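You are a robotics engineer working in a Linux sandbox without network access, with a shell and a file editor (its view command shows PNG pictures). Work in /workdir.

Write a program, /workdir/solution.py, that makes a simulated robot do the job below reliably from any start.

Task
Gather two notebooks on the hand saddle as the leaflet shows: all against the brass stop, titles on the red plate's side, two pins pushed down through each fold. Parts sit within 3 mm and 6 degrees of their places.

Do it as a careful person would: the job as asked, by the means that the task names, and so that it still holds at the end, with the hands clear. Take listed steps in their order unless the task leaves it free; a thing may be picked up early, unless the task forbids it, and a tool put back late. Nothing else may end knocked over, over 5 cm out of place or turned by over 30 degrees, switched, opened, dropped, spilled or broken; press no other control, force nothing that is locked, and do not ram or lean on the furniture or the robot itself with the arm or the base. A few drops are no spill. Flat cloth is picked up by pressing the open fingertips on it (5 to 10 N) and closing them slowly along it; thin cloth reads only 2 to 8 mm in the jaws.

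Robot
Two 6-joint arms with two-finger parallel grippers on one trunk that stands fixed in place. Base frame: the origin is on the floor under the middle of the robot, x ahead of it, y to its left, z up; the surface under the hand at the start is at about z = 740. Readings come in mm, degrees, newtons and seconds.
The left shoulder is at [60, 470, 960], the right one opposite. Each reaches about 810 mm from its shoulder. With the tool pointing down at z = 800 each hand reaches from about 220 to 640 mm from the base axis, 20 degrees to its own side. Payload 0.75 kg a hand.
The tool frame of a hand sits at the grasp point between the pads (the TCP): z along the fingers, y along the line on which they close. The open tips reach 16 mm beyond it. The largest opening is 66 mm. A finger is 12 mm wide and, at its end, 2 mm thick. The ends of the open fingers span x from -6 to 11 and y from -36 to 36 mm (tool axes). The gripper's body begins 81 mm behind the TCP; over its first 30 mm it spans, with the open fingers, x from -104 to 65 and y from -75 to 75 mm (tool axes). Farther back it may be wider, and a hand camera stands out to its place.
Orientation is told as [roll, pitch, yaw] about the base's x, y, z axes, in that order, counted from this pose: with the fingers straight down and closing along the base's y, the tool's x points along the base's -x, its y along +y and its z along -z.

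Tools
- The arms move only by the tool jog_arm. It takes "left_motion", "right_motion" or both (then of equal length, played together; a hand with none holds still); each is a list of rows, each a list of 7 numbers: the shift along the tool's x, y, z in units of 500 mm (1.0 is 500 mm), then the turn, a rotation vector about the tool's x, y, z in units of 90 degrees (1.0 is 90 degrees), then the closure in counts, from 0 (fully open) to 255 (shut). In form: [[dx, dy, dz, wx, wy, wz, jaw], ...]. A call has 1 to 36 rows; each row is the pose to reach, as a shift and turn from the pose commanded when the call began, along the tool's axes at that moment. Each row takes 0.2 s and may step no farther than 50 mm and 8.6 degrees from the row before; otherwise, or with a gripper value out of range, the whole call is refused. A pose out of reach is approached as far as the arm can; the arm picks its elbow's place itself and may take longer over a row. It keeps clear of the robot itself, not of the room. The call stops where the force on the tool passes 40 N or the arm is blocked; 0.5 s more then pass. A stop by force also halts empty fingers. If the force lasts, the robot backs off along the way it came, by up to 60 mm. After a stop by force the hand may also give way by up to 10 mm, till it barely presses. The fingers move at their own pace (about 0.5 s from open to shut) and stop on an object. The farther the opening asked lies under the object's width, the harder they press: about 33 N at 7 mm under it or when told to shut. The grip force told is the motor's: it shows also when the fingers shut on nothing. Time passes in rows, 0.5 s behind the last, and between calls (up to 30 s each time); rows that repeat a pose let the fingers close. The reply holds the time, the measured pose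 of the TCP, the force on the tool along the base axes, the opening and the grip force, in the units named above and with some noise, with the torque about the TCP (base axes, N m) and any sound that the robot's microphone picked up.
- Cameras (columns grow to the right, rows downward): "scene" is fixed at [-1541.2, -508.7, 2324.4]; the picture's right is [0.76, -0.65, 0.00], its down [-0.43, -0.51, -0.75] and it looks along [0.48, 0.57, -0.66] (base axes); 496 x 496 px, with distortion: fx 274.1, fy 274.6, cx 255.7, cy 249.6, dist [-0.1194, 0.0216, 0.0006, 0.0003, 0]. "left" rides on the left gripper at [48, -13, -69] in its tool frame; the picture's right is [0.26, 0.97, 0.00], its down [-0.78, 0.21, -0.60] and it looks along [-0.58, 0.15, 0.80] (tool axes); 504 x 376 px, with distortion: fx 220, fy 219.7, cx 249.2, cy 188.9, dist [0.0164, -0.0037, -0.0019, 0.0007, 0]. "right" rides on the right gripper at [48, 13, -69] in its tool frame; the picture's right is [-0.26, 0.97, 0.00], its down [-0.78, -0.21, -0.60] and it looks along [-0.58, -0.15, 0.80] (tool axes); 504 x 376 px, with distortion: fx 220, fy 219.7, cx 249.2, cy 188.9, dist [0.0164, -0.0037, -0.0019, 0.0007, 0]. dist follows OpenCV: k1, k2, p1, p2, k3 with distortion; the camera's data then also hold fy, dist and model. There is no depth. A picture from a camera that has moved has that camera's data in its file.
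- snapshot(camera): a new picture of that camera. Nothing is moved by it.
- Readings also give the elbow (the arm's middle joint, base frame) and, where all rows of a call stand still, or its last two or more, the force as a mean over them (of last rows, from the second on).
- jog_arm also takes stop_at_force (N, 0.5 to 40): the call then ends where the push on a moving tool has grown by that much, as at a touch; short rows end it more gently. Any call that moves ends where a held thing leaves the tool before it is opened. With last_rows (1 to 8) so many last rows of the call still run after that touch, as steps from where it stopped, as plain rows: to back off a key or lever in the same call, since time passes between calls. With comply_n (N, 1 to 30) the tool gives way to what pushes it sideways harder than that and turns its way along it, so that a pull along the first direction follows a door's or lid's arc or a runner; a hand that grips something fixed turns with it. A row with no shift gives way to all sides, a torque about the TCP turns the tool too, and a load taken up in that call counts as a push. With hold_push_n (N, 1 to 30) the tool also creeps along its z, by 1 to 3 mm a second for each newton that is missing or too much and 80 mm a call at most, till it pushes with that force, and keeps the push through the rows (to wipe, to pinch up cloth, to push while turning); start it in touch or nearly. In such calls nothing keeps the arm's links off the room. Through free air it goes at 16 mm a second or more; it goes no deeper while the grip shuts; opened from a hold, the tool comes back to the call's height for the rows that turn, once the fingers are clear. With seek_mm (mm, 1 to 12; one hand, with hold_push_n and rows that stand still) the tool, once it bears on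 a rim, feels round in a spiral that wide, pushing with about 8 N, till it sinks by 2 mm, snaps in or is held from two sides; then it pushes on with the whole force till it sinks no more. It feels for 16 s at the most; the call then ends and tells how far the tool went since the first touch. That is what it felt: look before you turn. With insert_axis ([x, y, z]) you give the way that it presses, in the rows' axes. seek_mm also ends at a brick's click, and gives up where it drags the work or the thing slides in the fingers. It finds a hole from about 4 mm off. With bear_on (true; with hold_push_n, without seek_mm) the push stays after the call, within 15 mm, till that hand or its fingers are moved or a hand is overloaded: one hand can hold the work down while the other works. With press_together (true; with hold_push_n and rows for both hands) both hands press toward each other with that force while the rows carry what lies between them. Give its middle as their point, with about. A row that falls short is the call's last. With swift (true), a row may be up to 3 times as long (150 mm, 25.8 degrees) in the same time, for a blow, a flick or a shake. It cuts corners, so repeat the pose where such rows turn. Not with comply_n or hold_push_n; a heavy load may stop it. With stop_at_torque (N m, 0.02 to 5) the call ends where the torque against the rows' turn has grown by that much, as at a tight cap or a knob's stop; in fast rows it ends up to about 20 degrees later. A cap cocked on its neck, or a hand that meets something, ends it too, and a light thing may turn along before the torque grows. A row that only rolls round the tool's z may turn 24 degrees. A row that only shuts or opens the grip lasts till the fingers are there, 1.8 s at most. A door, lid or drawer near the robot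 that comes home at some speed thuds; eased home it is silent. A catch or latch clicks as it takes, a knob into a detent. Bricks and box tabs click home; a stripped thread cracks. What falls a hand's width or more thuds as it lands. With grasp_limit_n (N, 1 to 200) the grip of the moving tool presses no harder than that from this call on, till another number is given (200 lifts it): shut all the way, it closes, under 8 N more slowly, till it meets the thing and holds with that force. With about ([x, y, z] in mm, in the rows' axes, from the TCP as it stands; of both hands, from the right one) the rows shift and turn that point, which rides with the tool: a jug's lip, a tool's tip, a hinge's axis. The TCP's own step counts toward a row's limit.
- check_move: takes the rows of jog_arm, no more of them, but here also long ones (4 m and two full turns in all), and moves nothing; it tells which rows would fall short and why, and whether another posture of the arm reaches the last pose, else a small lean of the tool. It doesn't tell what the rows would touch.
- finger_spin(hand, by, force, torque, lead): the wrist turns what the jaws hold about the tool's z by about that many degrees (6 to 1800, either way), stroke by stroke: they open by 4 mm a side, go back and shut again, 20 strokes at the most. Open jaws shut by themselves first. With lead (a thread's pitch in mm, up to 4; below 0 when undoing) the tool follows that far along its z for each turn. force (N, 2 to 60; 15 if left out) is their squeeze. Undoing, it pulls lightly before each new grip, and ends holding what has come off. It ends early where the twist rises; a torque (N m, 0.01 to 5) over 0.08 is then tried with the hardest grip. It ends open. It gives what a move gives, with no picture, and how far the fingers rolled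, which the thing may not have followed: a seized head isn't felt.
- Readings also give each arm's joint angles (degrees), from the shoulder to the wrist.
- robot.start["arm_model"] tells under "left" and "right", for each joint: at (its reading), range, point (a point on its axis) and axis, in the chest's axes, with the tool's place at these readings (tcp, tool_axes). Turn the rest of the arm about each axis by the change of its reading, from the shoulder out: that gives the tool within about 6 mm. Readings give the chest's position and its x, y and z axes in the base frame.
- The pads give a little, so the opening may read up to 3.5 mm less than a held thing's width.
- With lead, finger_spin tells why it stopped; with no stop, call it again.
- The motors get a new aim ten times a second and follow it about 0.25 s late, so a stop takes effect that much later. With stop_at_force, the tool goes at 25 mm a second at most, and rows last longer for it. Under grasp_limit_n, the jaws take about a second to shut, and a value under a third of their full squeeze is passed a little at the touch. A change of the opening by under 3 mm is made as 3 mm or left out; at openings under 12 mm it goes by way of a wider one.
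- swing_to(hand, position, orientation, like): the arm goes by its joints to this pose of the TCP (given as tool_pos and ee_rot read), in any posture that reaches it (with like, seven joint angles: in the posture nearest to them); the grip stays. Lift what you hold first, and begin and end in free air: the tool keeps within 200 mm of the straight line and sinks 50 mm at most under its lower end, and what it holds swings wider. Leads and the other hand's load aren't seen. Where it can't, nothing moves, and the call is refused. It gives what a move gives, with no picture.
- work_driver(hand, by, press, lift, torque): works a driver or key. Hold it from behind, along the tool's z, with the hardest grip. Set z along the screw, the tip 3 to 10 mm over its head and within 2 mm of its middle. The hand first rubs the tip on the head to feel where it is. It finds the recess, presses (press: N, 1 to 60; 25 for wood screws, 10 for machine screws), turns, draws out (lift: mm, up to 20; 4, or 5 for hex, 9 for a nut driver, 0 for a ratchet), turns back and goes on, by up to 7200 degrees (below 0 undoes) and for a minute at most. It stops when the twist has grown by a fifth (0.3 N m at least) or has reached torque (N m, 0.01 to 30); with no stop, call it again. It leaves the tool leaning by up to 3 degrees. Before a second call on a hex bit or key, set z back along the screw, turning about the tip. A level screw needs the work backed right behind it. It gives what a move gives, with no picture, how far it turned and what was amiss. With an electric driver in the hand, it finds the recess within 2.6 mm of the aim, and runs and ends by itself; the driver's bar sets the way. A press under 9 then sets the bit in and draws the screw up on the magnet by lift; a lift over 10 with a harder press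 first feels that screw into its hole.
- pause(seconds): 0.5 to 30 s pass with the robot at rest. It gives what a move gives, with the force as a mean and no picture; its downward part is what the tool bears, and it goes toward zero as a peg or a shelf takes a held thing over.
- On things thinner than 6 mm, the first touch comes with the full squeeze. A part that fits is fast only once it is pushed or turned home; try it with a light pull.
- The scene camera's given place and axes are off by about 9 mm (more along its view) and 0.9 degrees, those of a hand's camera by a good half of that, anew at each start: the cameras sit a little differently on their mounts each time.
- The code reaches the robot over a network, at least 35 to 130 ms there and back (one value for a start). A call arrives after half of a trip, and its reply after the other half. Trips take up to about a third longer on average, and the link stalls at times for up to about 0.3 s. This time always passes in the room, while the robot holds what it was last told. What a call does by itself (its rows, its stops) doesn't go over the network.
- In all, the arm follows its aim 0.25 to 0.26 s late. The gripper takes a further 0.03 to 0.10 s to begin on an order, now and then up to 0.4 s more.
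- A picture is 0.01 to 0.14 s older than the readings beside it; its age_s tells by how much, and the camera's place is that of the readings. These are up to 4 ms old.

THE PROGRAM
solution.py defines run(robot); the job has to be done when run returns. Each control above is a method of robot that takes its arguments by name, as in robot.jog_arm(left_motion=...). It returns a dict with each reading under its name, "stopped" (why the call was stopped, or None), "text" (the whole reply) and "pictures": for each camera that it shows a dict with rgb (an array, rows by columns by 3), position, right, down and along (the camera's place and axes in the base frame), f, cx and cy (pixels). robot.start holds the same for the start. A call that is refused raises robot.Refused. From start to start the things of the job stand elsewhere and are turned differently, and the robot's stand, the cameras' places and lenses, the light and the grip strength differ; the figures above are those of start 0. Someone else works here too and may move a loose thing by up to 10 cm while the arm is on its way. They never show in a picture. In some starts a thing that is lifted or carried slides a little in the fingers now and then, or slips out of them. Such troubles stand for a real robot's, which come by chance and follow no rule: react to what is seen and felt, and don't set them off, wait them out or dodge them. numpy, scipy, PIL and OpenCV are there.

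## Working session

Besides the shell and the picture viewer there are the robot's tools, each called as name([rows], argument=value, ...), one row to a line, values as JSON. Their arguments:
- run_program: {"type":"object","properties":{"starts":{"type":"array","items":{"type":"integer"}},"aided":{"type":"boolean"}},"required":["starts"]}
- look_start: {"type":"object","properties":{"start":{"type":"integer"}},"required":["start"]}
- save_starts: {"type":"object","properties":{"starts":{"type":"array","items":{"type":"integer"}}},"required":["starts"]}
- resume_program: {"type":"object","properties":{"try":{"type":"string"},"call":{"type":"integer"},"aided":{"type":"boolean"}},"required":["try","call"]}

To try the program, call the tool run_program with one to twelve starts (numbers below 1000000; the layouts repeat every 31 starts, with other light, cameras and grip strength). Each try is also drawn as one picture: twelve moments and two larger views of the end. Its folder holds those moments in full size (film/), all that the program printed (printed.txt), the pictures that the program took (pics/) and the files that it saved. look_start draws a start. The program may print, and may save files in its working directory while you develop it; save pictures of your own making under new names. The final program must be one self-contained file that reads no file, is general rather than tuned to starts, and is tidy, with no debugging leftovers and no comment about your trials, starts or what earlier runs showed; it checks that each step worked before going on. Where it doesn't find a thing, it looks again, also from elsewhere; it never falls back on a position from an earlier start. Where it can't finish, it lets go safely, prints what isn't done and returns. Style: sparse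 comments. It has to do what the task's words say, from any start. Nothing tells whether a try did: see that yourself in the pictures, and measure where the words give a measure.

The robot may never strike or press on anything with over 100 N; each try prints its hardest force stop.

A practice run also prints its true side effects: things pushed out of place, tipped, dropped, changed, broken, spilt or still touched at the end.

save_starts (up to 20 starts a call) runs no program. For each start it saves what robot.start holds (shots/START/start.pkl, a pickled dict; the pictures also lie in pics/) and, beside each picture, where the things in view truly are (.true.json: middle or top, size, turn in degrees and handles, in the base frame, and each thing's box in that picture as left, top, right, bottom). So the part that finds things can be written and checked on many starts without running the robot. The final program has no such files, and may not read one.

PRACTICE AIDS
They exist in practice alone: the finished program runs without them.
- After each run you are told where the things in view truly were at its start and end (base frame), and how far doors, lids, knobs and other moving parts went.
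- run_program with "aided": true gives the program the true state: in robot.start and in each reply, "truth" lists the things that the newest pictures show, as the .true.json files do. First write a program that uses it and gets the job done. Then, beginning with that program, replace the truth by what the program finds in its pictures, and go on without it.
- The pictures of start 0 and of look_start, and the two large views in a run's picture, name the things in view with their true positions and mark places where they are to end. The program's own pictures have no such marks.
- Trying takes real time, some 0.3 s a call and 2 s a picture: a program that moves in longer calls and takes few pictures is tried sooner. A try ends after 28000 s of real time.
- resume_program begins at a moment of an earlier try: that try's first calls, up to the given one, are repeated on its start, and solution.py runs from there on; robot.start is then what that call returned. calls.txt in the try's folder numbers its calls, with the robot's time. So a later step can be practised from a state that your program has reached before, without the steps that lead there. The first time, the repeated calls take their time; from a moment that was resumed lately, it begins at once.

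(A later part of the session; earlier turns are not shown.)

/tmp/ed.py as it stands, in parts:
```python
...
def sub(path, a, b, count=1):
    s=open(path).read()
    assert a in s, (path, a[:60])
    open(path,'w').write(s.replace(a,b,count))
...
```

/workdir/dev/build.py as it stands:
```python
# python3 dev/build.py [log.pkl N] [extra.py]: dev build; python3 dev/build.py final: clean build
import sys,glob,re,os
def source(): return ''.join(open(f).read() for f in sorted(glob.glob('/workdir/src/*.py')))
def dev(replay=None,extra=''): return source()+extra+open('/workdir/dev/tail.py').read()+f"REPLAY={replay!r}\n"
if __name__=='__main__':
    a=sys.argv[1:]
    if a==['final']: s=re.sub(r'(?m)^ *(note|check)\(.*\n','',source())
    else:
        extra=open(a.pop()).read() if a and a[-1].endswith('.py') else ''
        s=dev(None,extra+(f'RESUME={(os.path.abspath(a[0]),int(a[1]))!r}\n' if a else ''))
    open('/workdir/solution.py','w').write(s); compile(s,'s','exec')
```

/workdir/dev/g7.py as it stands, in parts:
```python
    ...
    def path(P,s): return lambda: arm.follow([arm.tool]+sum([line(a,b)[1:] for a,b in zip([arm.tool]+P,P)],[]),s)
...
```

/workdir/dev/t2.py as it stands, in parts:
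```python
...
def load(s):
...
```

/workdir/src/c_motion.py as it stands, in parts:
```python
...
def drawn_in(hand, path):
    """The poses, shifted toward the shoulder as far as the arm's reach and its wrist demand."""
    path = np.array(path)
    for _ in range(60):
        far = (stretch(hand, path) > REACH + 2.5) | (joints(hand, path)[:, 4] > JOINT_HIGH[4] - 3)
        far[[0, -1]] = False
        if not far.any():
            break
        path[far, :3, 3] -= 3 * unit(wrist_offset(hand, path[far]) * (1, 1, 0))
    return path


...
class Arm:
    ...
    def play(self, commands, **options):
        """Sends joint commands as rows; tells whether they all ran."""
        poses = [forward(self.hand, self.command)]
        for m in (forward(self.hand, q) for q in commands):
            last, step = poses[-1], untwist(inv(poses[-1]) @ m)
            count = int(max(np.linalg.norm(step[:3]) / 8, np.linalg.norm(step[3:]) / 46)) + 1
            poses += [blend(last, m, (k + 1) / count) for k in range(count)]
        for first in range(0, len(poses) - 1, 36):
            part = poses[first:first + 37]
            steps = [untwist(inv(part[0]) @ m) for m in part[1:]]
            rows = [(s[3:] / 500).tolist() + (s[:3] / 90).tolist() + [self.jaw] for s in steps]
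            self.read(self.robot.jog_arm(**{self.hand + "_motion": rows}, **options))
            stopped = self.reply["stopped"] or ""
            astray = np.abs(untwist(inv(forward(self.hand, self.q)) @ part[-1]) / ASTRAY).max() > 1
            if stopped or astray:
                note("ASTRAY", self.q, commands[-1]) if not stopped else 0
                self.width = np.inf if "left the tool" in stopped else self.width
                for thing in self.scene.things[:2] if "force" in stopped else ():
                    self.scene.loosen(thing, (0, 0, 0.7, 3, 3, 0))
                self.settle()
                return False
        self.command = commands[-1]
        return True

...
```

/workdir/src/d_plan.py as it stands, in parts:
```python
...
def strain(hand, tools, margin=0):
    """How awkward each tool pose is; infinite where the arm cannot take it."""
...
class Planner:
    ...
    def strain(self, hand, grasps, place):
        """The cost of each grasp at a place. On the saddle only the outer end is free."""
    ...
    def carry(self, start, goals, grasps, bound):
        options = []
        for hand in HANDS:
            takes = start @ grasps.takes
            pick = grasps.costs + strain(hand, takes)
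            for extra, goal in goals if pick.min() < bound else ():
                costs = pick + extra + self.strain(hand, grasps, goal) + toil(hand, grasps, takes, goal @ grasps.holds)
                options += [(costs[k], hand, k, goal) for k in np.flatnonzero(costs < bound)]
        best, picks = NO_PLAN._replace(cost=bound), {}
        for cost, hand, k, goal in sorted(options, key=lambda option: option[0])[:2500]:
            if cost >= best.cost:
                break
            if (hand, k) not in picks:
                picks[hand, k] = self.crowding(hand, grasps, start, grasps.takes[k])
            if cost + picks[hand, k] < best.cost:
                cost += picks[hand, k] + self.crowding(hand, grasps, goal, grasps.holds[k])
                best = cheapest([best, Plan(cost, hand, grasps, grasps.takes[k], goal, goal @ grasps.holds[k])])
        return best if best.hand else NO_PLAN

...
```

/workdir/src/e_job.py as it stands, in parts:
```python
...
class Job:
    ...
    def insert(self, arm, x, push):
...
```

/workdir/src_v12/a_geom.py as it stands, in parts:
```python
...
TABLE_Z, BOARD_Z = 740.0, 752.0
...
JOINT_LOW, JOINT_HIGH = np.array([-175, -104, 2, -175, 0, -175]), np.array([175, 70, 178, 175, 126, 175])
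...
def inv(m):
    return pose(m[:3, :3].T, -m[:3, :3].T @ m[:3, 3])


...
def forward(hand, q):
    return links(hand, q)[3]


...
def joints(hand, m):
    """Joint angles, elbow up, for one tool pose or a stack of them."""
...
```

```bash
cd /workdir; sed -n 215,369p src/b_vision.py; sed -n 428,500p src/b_vision.py; grep -n "odd.*teal" runs/047_start112/notes.txt | cut -c1-60 | head -30 | tr '\n' ';'
```

```text
            lever[3:, :3] = np.radians(np.cross(apply(inv(thing.local), TIP), np.eye(3))).T
        self.cov[np.ix_(thing.index, thing.index)] += (lever * np.square(spread)) @ lever.T

    def tool(self, hand, q=None, errors=None):
        q = self.readings[hand] if q is None else q
        e = self.errors[hand] if errors is None else errors
        true = q + e[:6]
        true[[1, 2, 4]] += e[6:9] * gravity_load(hand, q)[[1, 2, 4]]
        base = shift(*shoulder(hand))
        return base @ twist(e[9:15]) @ inv(base) @ forward(hand, true) @ twist(e[15:21] + e[21:27])

    def tool_jacobian(self, hand):
        back, e = inv(self.tool(hand)), self.errors[hand]
        return np.array([untwist(back @ self.tool(hand, errors=e + d * 0.01)) * 100 for d in np.eye(len(e))]).T

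    def joints_for(self, hand, goal):
        """The readings at which the tool truly has this pose."""
        aim = goal
        for _ in range(4):
            aim = aim @ inv(self.tool(hand, joints(hand, aim))) @ goal
        return joints(hand, aim)

    def frame(self, of):
        if of is None:
            return np.eye(4)
        return self.tool(of) if of in HANDS else self.frame(of.parent) @ of.local

    def aim(self, view):
        self.readings.update(view.readings)
        view.camera = self.tool(view.hand) @ self.mounts[view.hand]

    def nudge(self, x):
        for hand in HANDS:
            self.errors[hand] = self.errors[hand] + x[self.index[hand]]
        for thing in self.things:
            thing.local = thing.local @ twist(x[thing.index])

    def triangles(self, without=()):
        return np.concatenate([apply(self.frame(t), t.shape.triangles) for t in self.things if t not in without])

    def mask_hand(self, view, hand):
        """Blanks what the other hand covers in a view."""
        self.aim(view)
        tool = self.tool(hand)
        view.blank([apply(inv(view.camera) @ tool, piece) for piece in finger_hulls(self.openings[hand]) + BODY_BOXES], 5)

    def masked(self, view, things):
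        """A copy of a view in which these things are blanked."""
        view = copy.copy(view)
        view.clear = view.clear.copy()
        view.blank([apply(inv(view.camera) @ self.frame(t), t.shape.edges.reshape(-1, 3)) for t in things], 5)
        return view

    def solids(self, without=()):
        """Poses and convex hulls of all that the hands must keep clear of."""
        things = [t for t in self.things if t not in without]
        return ([(self.frame(t), h) for t in things for h in t.shape.hulls]
                + [(t.block, PIN_BLOCK) for t in self.things if t.block is not None]
                + [(self.frame(self.things[0]), h) for h in AROUND_BOARD] + [(np.eye(4), h) for h in ROBOT + [TABLE]])

    def visible(self, view, points, without=()):
        ok = view.at(view.clear, view.project(points)) > 0
        ok[ok] = ~hidden(view.camera[:3, 3], points[ok], self.triangles(without))
        return ok

    def outline(self, view, things):
        """Evenly spaced visible marks on the things' edges and along the pins' shafts."""
        parts = [np.zeros((0, 9))]
        for number, thing in enumerate(things):
            shape, frame, pin = thing.shape, self.frame(thing), thing.kind == "pin"
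            sight = apply(inv(frame), view.camera[:3, 3]) - shape.edges.mean(1)
            a, b = (sight * shape.face_a).sum(1) > 0, (sight * shape.face_b).sum(1) > 0
            edges = [(edge, False) for edge in shape.edges[(a != b) | (a & b & shape.crease)]]
            if pin:
                standing_in_block = thing.parent is None and frame[2, 2] > 0.9
                edges.append(([(0, 0, -PIN_HEAD - 1), (0, 0, -34 if standing_in_block else 3 - PIN_LENGTH)], True))
            for edge, shaft in edges:
                start, end = apply(frame, edge)
                length = np.linalg.norm(end - start)
                if length < (1 if pin else 5):
                    continue
                line = np.linspace(start, end, int(length / 4) + 3)
                pixels = view.project(line)
                inside = ((pixels > -20) & (pixels < view.size + 20)).all(1)
                if inside.sum() < 2:
                    continue
                run = np.r_[0, np.cumsum(np.linalg.norm(np.diff(pixels[inside], axis=0), axis=1))]
                count = max(int((run[-1] - 4) / (4 if pin else 7)), int(pin))
                if count < 1:
                    continue
                spots = 2 + (np.arange(count) + 0.5) * (run[-1] - 4) / count
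                points = np.array([np.interp(spots, run, c) for c in line[inside].T]).T
                parts.append(np.c_[points, np.tile(np.r_[(end - start) / length, number, 1 / (1 + count / 12), shaft], (count, 1))])
        rows = np.concatenate(parts)
        rows = rows[self.visible(view, rows[:, :3])]
        owner = rows[:, 6].astype(int)
        return Marks(owner, rows[:, :3], rows[:, 3:6], rows[:, 7], rows[:, 8] > 0, np.array([t.colour for t in things])[owner])

    def jacobian(self, view, things, owner, points, normals, arms):
        """Change of each point's picture along its normal with every unknown."""
        p = apply(inv(view.camera), points)
        slope = np.c_[normals, -(normals * p[:, :2]).sum(1) / p[:, 2]] * view.f / p[:, 2:] @ view.camera[:3, :3].T
        jac = np.zeros((len(points), len(self.cov)))

        def add(of, rows, sign):
            m = self.frame(of)
            block = sign * np.c_[np.radians(np.cross(points[rows] - m[:3, 3], slope[rows])) @ m[:3, :3],
                                 slope[rows] @ m[:3, :3]]
            if of in HANDS:
                jac[np.ix_(rows, self.index[of])] += block @ arms[of]
            else:
                jac[np.ix_(rows, of.index)] += block

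        add(view.hand, np.arange(len(points)), -1)
        for number, of in enumerate(things):
            while of is not None:
                add(of, np.flatnonzero(owner == number), 1)
                of = None if of in HANDS else of.parent
        return jac, p[:, 2]

    def coarse_step(self, view, pixels, normals, jac, marks):
        """Draws from the present uncertainty till the model lies on strong edges."""
        values, vectors = np.linalg.eigh(self.cov)
        root = vectors * np.sqrt(np.maximum(values, 0))
        u, s, vt = np.linalg.svd(jac @ root, full_matrices=False)
        k = int(np.clip((s > 0.4 * np.sqrt(len(pixels))).sum(), 1, 14))
        offsets, g, gate = view.contrast(pixels, normals, 30, marks)
        g = gaussian_filter1d(np.minimum(g, 12) * gate, 2.2, 1) * marks.share[:, None]
        rows = np.arange(len(pixels))

        def score(tries):
            columns = np.round(2 * (tries @ (u[:, :k] * s[:k]).T - offsets[0])).astype(int)
            return g[rows, np.clip(columns, 0, len(offsets) - 1)].sum(1) - 4 * (tries ** 2).sum(1)

        return root @ vt[:k].T @ climb(score, np.zeros(k), np.ones(k), 10, 1500)[0]

    def observe(self, view, without=()):
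        """Corrects the unknowns by the things at rest in a picture."""
        self.mask_hand(view, HANDS[view.hand == "left"])
        self.judge_light(view)
        for hand in HANDS:
            self.forget_posture(hand)
        things, saddle = [t for t in self.things if t.tracked and t.parent not in HANDS and t not in without], self.things[1]
        before = self.state()
        self.fit(view, things)
        if saddle in things and saddle.samples >= 30 and saddle.support < 0.7:
            first, support = self.state(), saddle.support
            self.restore(before)
            self.loosen(saddle, (0.1, 0.1, 1, 4, 2, 0.2))
            self.fit(view, things)
            note("refit", round(support, 2), round(saddle.support, 2), saddle.samples, untwist(inv(first[2][1]["local"]) @ saddle.local)[2:5]) if saddle.support > support + 0.15 else 0
            if saddle.support < support + 0.15:
                self.restore(first)
                self.aim(view)

    def fit(self, view, things):
        arms = {hand: self.tool_jacobian(hand) for hand in HANDS}
        x, cov = np.zeros(len(self.cov)), self.cov
        for thing in things:
            thing.support, thing.samples = 0.0, 0
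        for limit in (None, 7, 4, 2.5, 2):
            self.aim(view)
            marks = self.outline(view, things)
            if len(marks.points) < 6:
                break
            pixels, normals = view.project(marks.points), view.normals(marks.points, marks.tangents)
            jac, depth = self.jacobian(view, things, marks.owner, marks.points, normals, arms)
            doubt = np.sqrt(((jac @ self.cov) * jac).sum(1))
            if limit is None:
                if np.percentile(doubt, 90) > 1.8:
                    x = self.coarse_step(view, pixels, normals, jac, marks)
                    self.nudge(x)
                continue
            reach = np.clip(3 * doubt, 2, limit)
            offset, weight = view.find_edges(pixels, normals, reach, marks)
            noise = 0.3 ** 2 + (0.2 * view.f / depth) ** 2
            wanted, new = offset + jac @ x, x
            for k in range(6):
                miss = wanted - jac @ new
                w = weight * marks.share / noise / (1 + miss ** 2 / np.maximum(noise * 1.5, (reach / (2 + k)) ** 2)) ** 2
                gain = np.eye(len(x)) + self.cov @ (jac.T @ (jac * w[:, None]))
                new = np.linalg.solve(gain, self.cov @ (jac.T @ (w * wanted)))
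            cov = np.linalg.solve(gain, self.cov)
            self.nudge(new - x)
            x = new
            good = (weight > 0.2) & (np.abs(wanted - jac @ x) < 0.4 + 1.2 * np.sqrt(noise))
            for number, thing in enumerate(things):
                own = marks.owner == number
                thing.samples, thing.support = own.sum(), good[own].sum() / max(own.sum(), 1)
        self.cov = (cov + cov.T) / 2
        self.aim(view)

    def forget_posture(self, hand):
        q, rest = self.readings[hand], self.index[hand][21:]
        keep = 0.97 * np.exp(-np.abs(q - self.seen_at.get(hand, q)).max() / 25)
        self.seen_at[hand] = q
        self.errors[hand] = self.errors[hand] * np.r_[np.ones(21), np.full(6, keep)]
        self.cov[rest] *= keep
        self.cov[:, rest] *= keep
        self.cov[rest, rest] += (1 - keep ** 2) * self.ARM_SPREAD[21:] ** 2

    def judge_light(self, view):
        points = apply(self.frame(self.things[0]), grid(np.arange(-405, 406, 15), np.arange(-145, 146, 15), [0]))
        tones = view.at(view.tone, view.project(points[self.visible(view, points)]))
        tones = tones[wooden(tones)]
        if len(tones) > 40:
            self.wood[view.hand] = np.r_[np.median(tones[:, :2], 0), np.percentile(tones[:, 2], 60)]
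        view.wood, view.maps = self.wood.get(view.hand, np.array([10.0, -21, 528])), {}

    def colour_share(self, view, thing, points, colour):
        """Mean suitability of the visible ones among a thing's points, and their share."""
        points = apply(self.frame(thing), points)
        seen = points[self.visible(view, points)]
        return (view.at(view.colour(colour), view.project(seen)).mean() if len(seen) else 0.0), len(seen) / len(points)

    def near_flank(self, view, x, offsets, depths):
        """Pixels on the cover's side that faces the camera, by their way from the hole at x, and the scale there."""
        frame, points = self.frame(self.things[1]) @ shift(x, 0, HOLE_Z - FOLD_HEIGHT), leaf_points(offsets, depths)
        eye = apply(inv(frame), view.camera[:3, 3])
        return view.project(apply(frame, points[points[:, 1] * eye[1] > 0])), view.f / np.linalg.norm(eye - points[0])

    def notch(self, view, x):
        """How far along the ridge the cover's dark hole is seen from x; None if it does not show."""
        offsets = np.arange(-8, 8.1, 0.25)
        pixels = self.near_flank(view, x, offsets, (0, 0.5, 1, 1.5))[0].astype(np.float32).reshape(len(offsets), -1, 2)
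        light = cv2.remap(view.image.max(2), pixels[..., 0], pixels[..., 1], cv2.INTER_CUBIC).mean(1)
        dark = gaussian_filter1d(np.maximum(1 - light / max(np.median(light), 1), 0), 4) * (abs(offsets) < 4.6)
        return offsets[dark.argmax()] if dark.max() > 0.25 and view.at(view.clear, pixels[16:-16]).all() else None
32:[73] odd teal0.04/23;34:[77] odd teal0.15/20;54:[111] odd teal0.16/44;58:[114] odd teal0.23/39;60:[116] odd teal0.38/34;62:[120] odd teal0.27/48;137:[233] odd teal0.04/24;139:[235] odd teal0.10/39;141:[239] odd teal0.16/25;174:[284] odd teal0.00/22;176:[286] odd teal0.03/30;178:[290] odd teal0.12/24;
```

```bash
cd /workdir; cat > /tmp/st.py <<'E'
# errors of loose folds in saved states
import sys,pickle,glob; sys.path[:0]=['.','dev']
import build; exec(build.dev())
for a in sys.argv[1:]:
  for d in sorted(glob.glob(f'runs/{a}*')):
    P=pickle.load(open(d+'/log.pkl','rb')); T=P['start']['truth']; T=T['things'] if isinstance(T,dict) else T; o=[]
    for k,s in sorted(P['states'].items()):
        B=s['things'][0]['local']
        for t in s['things'][2:10]:
            if t['parent'] is None:
                m=inv(B)@t['local']; tilt=np.degrees(np.arccos(m[2,2])); z=m[2,3]
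                if (abs(z)>2.5 or tilt>3) and not any(x[0]==t['colour'] for x in o): o.append((t['colour'],k,round(z,1),round(tilt)))
    print(d[5:],o)
E
OMP_NUM_THREADS=1 timeout 300 python3 /tmp/st.py 047 043; sed -n 185,214p src/b_vision.py; grep -n "^def refine" -B32 -A60 src/b_vision.py | sed -n 1,150p
```

```text
047_start105 []
047_start107 [('white', 203, 59.9, 14)]
047_start109 [('white', 19, -5.1, 11), ('yellow', 19, -4.6, 11)]
047_start110 [('white', 19, -4.9, 11), ('purple', 19, -2.2, 4)]
047_start111 [('white', 19, -4.8, 12), ('purple', 19, -3.6, 1)]
047_start112 [('white', 19, -0.7, 9), ('blue', 19, -3.5, 0), ('teal', 19, -8.8, 1)]
047_start113 [('purple', 19, -4.6, 1)]
047_start115 [('purple', 19, -3.2, 1)]
047_start116 [('white', 19, -4.4, 11)]
047_start94 [('white', 37, -3.6, 4), ('yellow', 37, -5.1, 11)]
043_start100 [('white', 19, -0.6, 8), ('teal', 19, -4.2, 1)]
043_start101 [('yellow', 19, -4.2, 12), ('blue', 372, 50.6, 1)]
043_start103 [('white', 19, -4.7, 11), ('purple', 19, -3.8, 2), ('blue', 394, 53.7, 2)]
043_start104 [('purple', 19, -2.7, 1)]
043_start93 [('purple', 19, -4.3, 1), ('yellow', 268, 45.0, 2)]
043_start95 [('teal', 440, 52.5, 0)]
043_start96 [('white', 55, -4.9, 12), ('yellow', 55, -4.6, 12), ('purple', 509, -1.8, 5)]
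043_start97 [('white', 19, -0.3, 9), ('blue', 335, 48.8, 1)]
043_start98 [('yellow', 19, -3.9, 12), ('teal', 19, -5.9, 11)]
043_start99 [('purple', 19, -5.0, 0)]
    ARM_SPREAD = np.r_[1.5, 1, 1, 2.5, 1.5, 2.5, 0.15, 0.3, 0.4, 0.3, 0.3, 0.3, 3, 3, 3, 0.3, 0.3, 0.3, 0.8, 0.8, 0.8,
                       0.15, 0.15, 0.15, 0.7, 0.7, 0.7]

    def __init__(self, stock):
        n = len(self.ARM_SPREAD)
        self.index = {hand: np.arange(n) + k * n for k, hand in enumerate(HANDS)}
        self.things = [Thing(kind, colour, shift(x=-3000), None, 2 * n + 6 * k + np.arange(6))
                       for k, (kind, colour) in enumerate(stock)]
        self.readings, self.openings, self.seen_at, self.mounts, self.wood = {}, {}, {}, {}, {}
        self.reset()

    def reset(self):
        self.errors = {hand: np.zeros(len(self.ARM_SPREAD)) for hand in HANDS}
        self.cov = np.diag(np.r_[self.ARM_SPREAD, self.ARM_SPREAD, np.zeros(6 * len(self.things))] ** 2)

    def put(self, thing, local, spread, parent=None):
        thing.local, thing.parent = local, parent
        self.cov[thing.index] = self.cov[:, thing.index] = 0
        self.loosen(thing, spread)

    def turn_round(self, thing):
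        flip = np.array([-1, -1, 1, -1, -1, 1])
        thing.local, thing.facing = thing.local @ turn(2, 180), -thing.facing
        self.cov[thing.index] *= flip[:, None]
        self.cov[:, thing.index] *= flip

    def loosen(self, thing, spread):
        """Adds doubt about a thing's turn and shift; a held thing turns about the fingertips."""
        lever = np.eye(6)
        if thing.parent in HANDS:
543-                    grid((-165, 165), (-35, 0, 35), [5])]
544-        return [(np.c_[g[:, 0], g[:, 1] * g[:, 2] * SLOPE, RIDGE_Z - g[:, 2]], colour, 0.6),
545-                (np.c_[stop[:, 0], stop[:, 1] * (2 + stop[:, 2] * SLOPE), 144 - stop[:, 2]], "brass", 0.8),
546-                (rim, "edge", 0.6)]
547-    if kind == "pin":
548-        head = np.array([(0, 0, -2), (0, 0, -8), (0, 0, -14), (4, 0, -8), (-4, 0, -8), (0, 4, -8), (0, -4, -8)], float)
549-        return [(head, "red", 1.6), (np.c_[ring(24, 6), np.full(6, -8)], "red", -0.6)]
550-    rim = np.r_[leaf_points((-70, 70), (15, 43, 70)), leaf_points((-50, -17, 17, 50), [FOLD_HEIGHT]),
551-                grid((-50, -17, 17, 50), [0], [FOLD_HEIGHT])]
552-    beyond = np.r_[leaf_points((-84, 84), (10, 45, 80)), grid((-50, 0, 50), [0], [FOLD_HEIGHT + 22])]
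553-    return [(leaf_points((-64, -32, 0, 32, 64), (7, 43, 79)), colour, 1.3), (rim, "edge", 0.7), (beyond, colour, -0.5)]
554-
555-
556-def rests(tries, z):
557-    """Rotations and positions for rows of x, y, yaw and, if given, pitch, roll and rise."""
558-    full = np.pad(tries, ((0, 0), (0, 6 - tries.shape[1])))
559-    return Rotation.from_euler("ZYX", full[:, 2:5], degrees=True).as_matrix(), np.c_[full[:, :2], z + full[:, 5]]
560-
561-
562-def match(views, groups, rots, places):
563-    total = 0
564-    for points, colour, weight in groups:
565-        world = (points @ rots.transpose(0, 2, 1) + places[:, None]).astype(np.float32)
566-        seen, shown = 0, 0
567-        for view in views:
568-            pixels = view.project(world, view.camera.astype(np.float32))
569-            clear = view.at(view.clear, pixels)
570-            seen, shown = seen + clear.sum(1), shown + (clear * view.at(view.colour(colour), pixels)).sum(1)
571-        total = total + weight * shown / (seen + 0.25 * len(points))
572-    return total
573-
574-
575:def refine(views, groups, guess, spread, tilts):
576-    """Score and pose of the best match near a guess."""
577-    def score(tries):
578-        return match(views, groups, *rests(tries, guess[2, 3]))
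579-
580-    first = np.r_[guess[:2, 3], Rotation.from_matrix(guess[:3, :3]).as_euler("ZYX", degrees=True), 0]
581-    best, top = climb(score, first, (spread, spread, 6, 0, 0, 0), 5, 200)
582-    if tilts:
583-        tilted, higher = climb(score, best - (0, 0, 0, 0, 0, 2), (5, 5, 3, 4, 7, 3), 9, 300)
584-        best, top = (tilted, higher) if higher > top + 0.06 else (best, top)
585-    rots, places = rests(best[None], guess[2, 3])
586-    return top, pose(rots[0], places[0])
587-
588-
589-def search(views, kind, colour, centre, count, z=BOARD_Z):
590-    """Likely poses of a thing round the board's centre, each with its score (about 1.5 when right)."""
591-    groups = template(kind, colour)
592-    step, apart = (5, 25) if kind == "pin" else (12, 55)
593-    spots = grid(*[np.arange(c - e, c + e + 1, step) for c, e in zip(centre, (290, 560))])
594-    probe = {"pin": groups[:1], "saddle": groups[1:2]}.get(kind, [(grid([0], [0], (25, 50, 75)), colour, 1)])
595-    merit = match(views, probe, *rests(np.c_[spots, np.zeros(len(spots))], z))
596-    spots = spots[np.argsort(-merit)[:220 * count]]
597-    yaws = [0] if kind == "pin" else np.arange(0, 180, 12)
598-    tries = np.c_[np.repeat(spots, len(yaws), 0), np.tile(yaws, len(spots))]
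599-    merit, found = match(views, groups, *rests(tries, z)), []
600-    for _ in range(count + 2):
601-        first = tries[merit.argmax()]
602-        merit[np.linalg.norm(tries[:, :2] - first[:2], axis=1) < apart] = -9
603-        found.append(refine(views, groups, standing(*first, z), 0.6 * step, kind in FOLDS))
604-    return found
605-
606-
607-def stray_heads(views, centre, count):
608-    """Scores and poses of pin heads at any height."""
609-    groups, found = template("pin", "red"), []
610-    for z in np.arange(TABLE_Z + 14, BOARD_Z + 215, 14):
611-        for top, m in distinct(search(views, "pin", "red", centre, count, z), 18):
612-            if top > 0.5:
613-                place, top = climb(lambda tries: match(views, groups, np.eye(3)[None], tries), m[:3, 3], np.full(3, 5.0), 5, 150)
614-                found.append((top, shift(*place)))
615-    return found
616-
617-
618-def pin_poses(views, head):
619-    """The likeliest poses of a pin whose head is at about this place."""
620-    shaft = grid([0], [0], np.linspace(3 - PIN_LENGTH, -PIN_HEAD - 4, 10))
621-    groups = [(points + (0, 0, PIN_HEAD / 2), colour, weight) for points, colour, weight in (
622-        (np.concatenate([np.c_[ring(5, 6), np.full(6, z)] for z in (-1.5, 1.5 - PIN_HEAD)]), "red", 1.5),
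623-        (np.concatenate([np.c_[ring(11, 6), np.full(6, z)] for z in (3, -3 - PIN_HEAD)]), "red", -1),
624-        (shaft, "line", 1.5))]
625-
626-    def frames(tries):
627-        return Rotation.from_euler("ZY", tries[:, 3:], degrees=True).as_matrix(), tries[:, :3]
628-
629-    def score(tries):
630-        return match(views, groups, *frames(tries))
631-
632-    ways = grid(np.arange(0, 360, 4), np.arange(3, 92, 4))
633-    head = climb(lambda tries: score(np.c_[tries, np.zeros((len(tries), 2))]), head, np.full(3, 4.0), 6, 300)[0]
634-    tries = np.c_[np.tile(head, (len(ways), 1)), ways]
635-    merit, axes, poses = score(tries), frames(tries)[0][:, :, 2], []
```

```bash
cd /workdir; sed -n 160,184p src/b_vision.py; python3 - <<'E'
import sys; sys.path.insert(0,'dev')
from ed import *
sub('src/b_vision.py','''        best, top = (tilted, higher) if higher > top + 0.06 else (best, top)
''','''        if higher > top + 0.06 and (np.hypot(*tilted[3:5]) > 3.5 or tilted[5] < TABLE_Z - BOARD_Z + 2):
            best, top = tilted, higher
''')
sub('src/c_motion.py','(joints(hand, path)[:, 4] > JOINT_HIGH[4] - 3)','(joints(hand, path)[:, 4] > JOINT_HIGH[4] - 7)')
sub('src/c_motion.py','''        poses = [forward(self.hand, self.command)]
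''','''        poses, commands = [forward(self.hand, self.command)], np.clip(commands, JOINT_LOW + 1, JOINT_HIGH - 1)
''')
sub('src/d_plan.py','''            pick = grasps.costs + strain(hand, takes)
''','''            pick = grasps.costs + strain(hand, takes)
            for failed in (grasp for user, grasp in self.fold.failures if user == hand):
                pick += 3 * np.exp(-(((grasps.takes - failed) * (1.5, 1.5, 1.5, 0.02)) ** 2).sum((1, 2)))
''')
E
grep -n "self.plan\b" src/e_job.py
```

```text
        for _ in range(5):
            w = 4 * weight / (1 + ((offset - jac @ step) / (0.2 * reach)) ** 2)
            step = np.linalg.solve(jac.T @ (jac * w[:, None]) + np.diag(prior), jac.T @ (w * offset) - prior * x)
        x += step
    return mount(x)


# ---------------------------------------------------------------- the scene

class Thing:
    def __init__(self, kind, colour, local, parent, index):
        self.kind, self.colour, self.local, self.parent, self.index = kind, colour, local, parent, index
        self.shape = SHAPES[kind]
        self.tracked, self.facing, self.score, self.origin = kind != "pin", 0.0, 0.0, local
        self.support, self.samples = 0.0, 0
        self.block, self.stray = None, False

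    def __repr__(self):
        return f"{self.colour} {self.kind}"


class Scene:
    """Kalman filter over the errors of both arms and the poses of all things."""

    # joint zeros, sag under load, the shoulder's place, the tool's place, and a rest that changes with the posture
37:        self.rounds, self.levels, self.plan, self.pin_lean = 0, dict.fromkeys(HANDS, 0.0), NO_PLAN, None
42:        return self.plan is not NO_PLAN
288:        arm.grip(PIN_OPENING if thing.kind == "pin" else self.plan.grasps.opening)
324:        out = arm.tool @ shift(z=-35 * (self.plan.grasps is LEAVES))
333:        inward = pose(pos=-half * 35 * (self.plan.grasps is not LEAVES) * self.scene.frame(self.saddle)[:3, 0]) @ way[-1]
395:        arm, self.plan = self.take_over(plan.hand), plan
```

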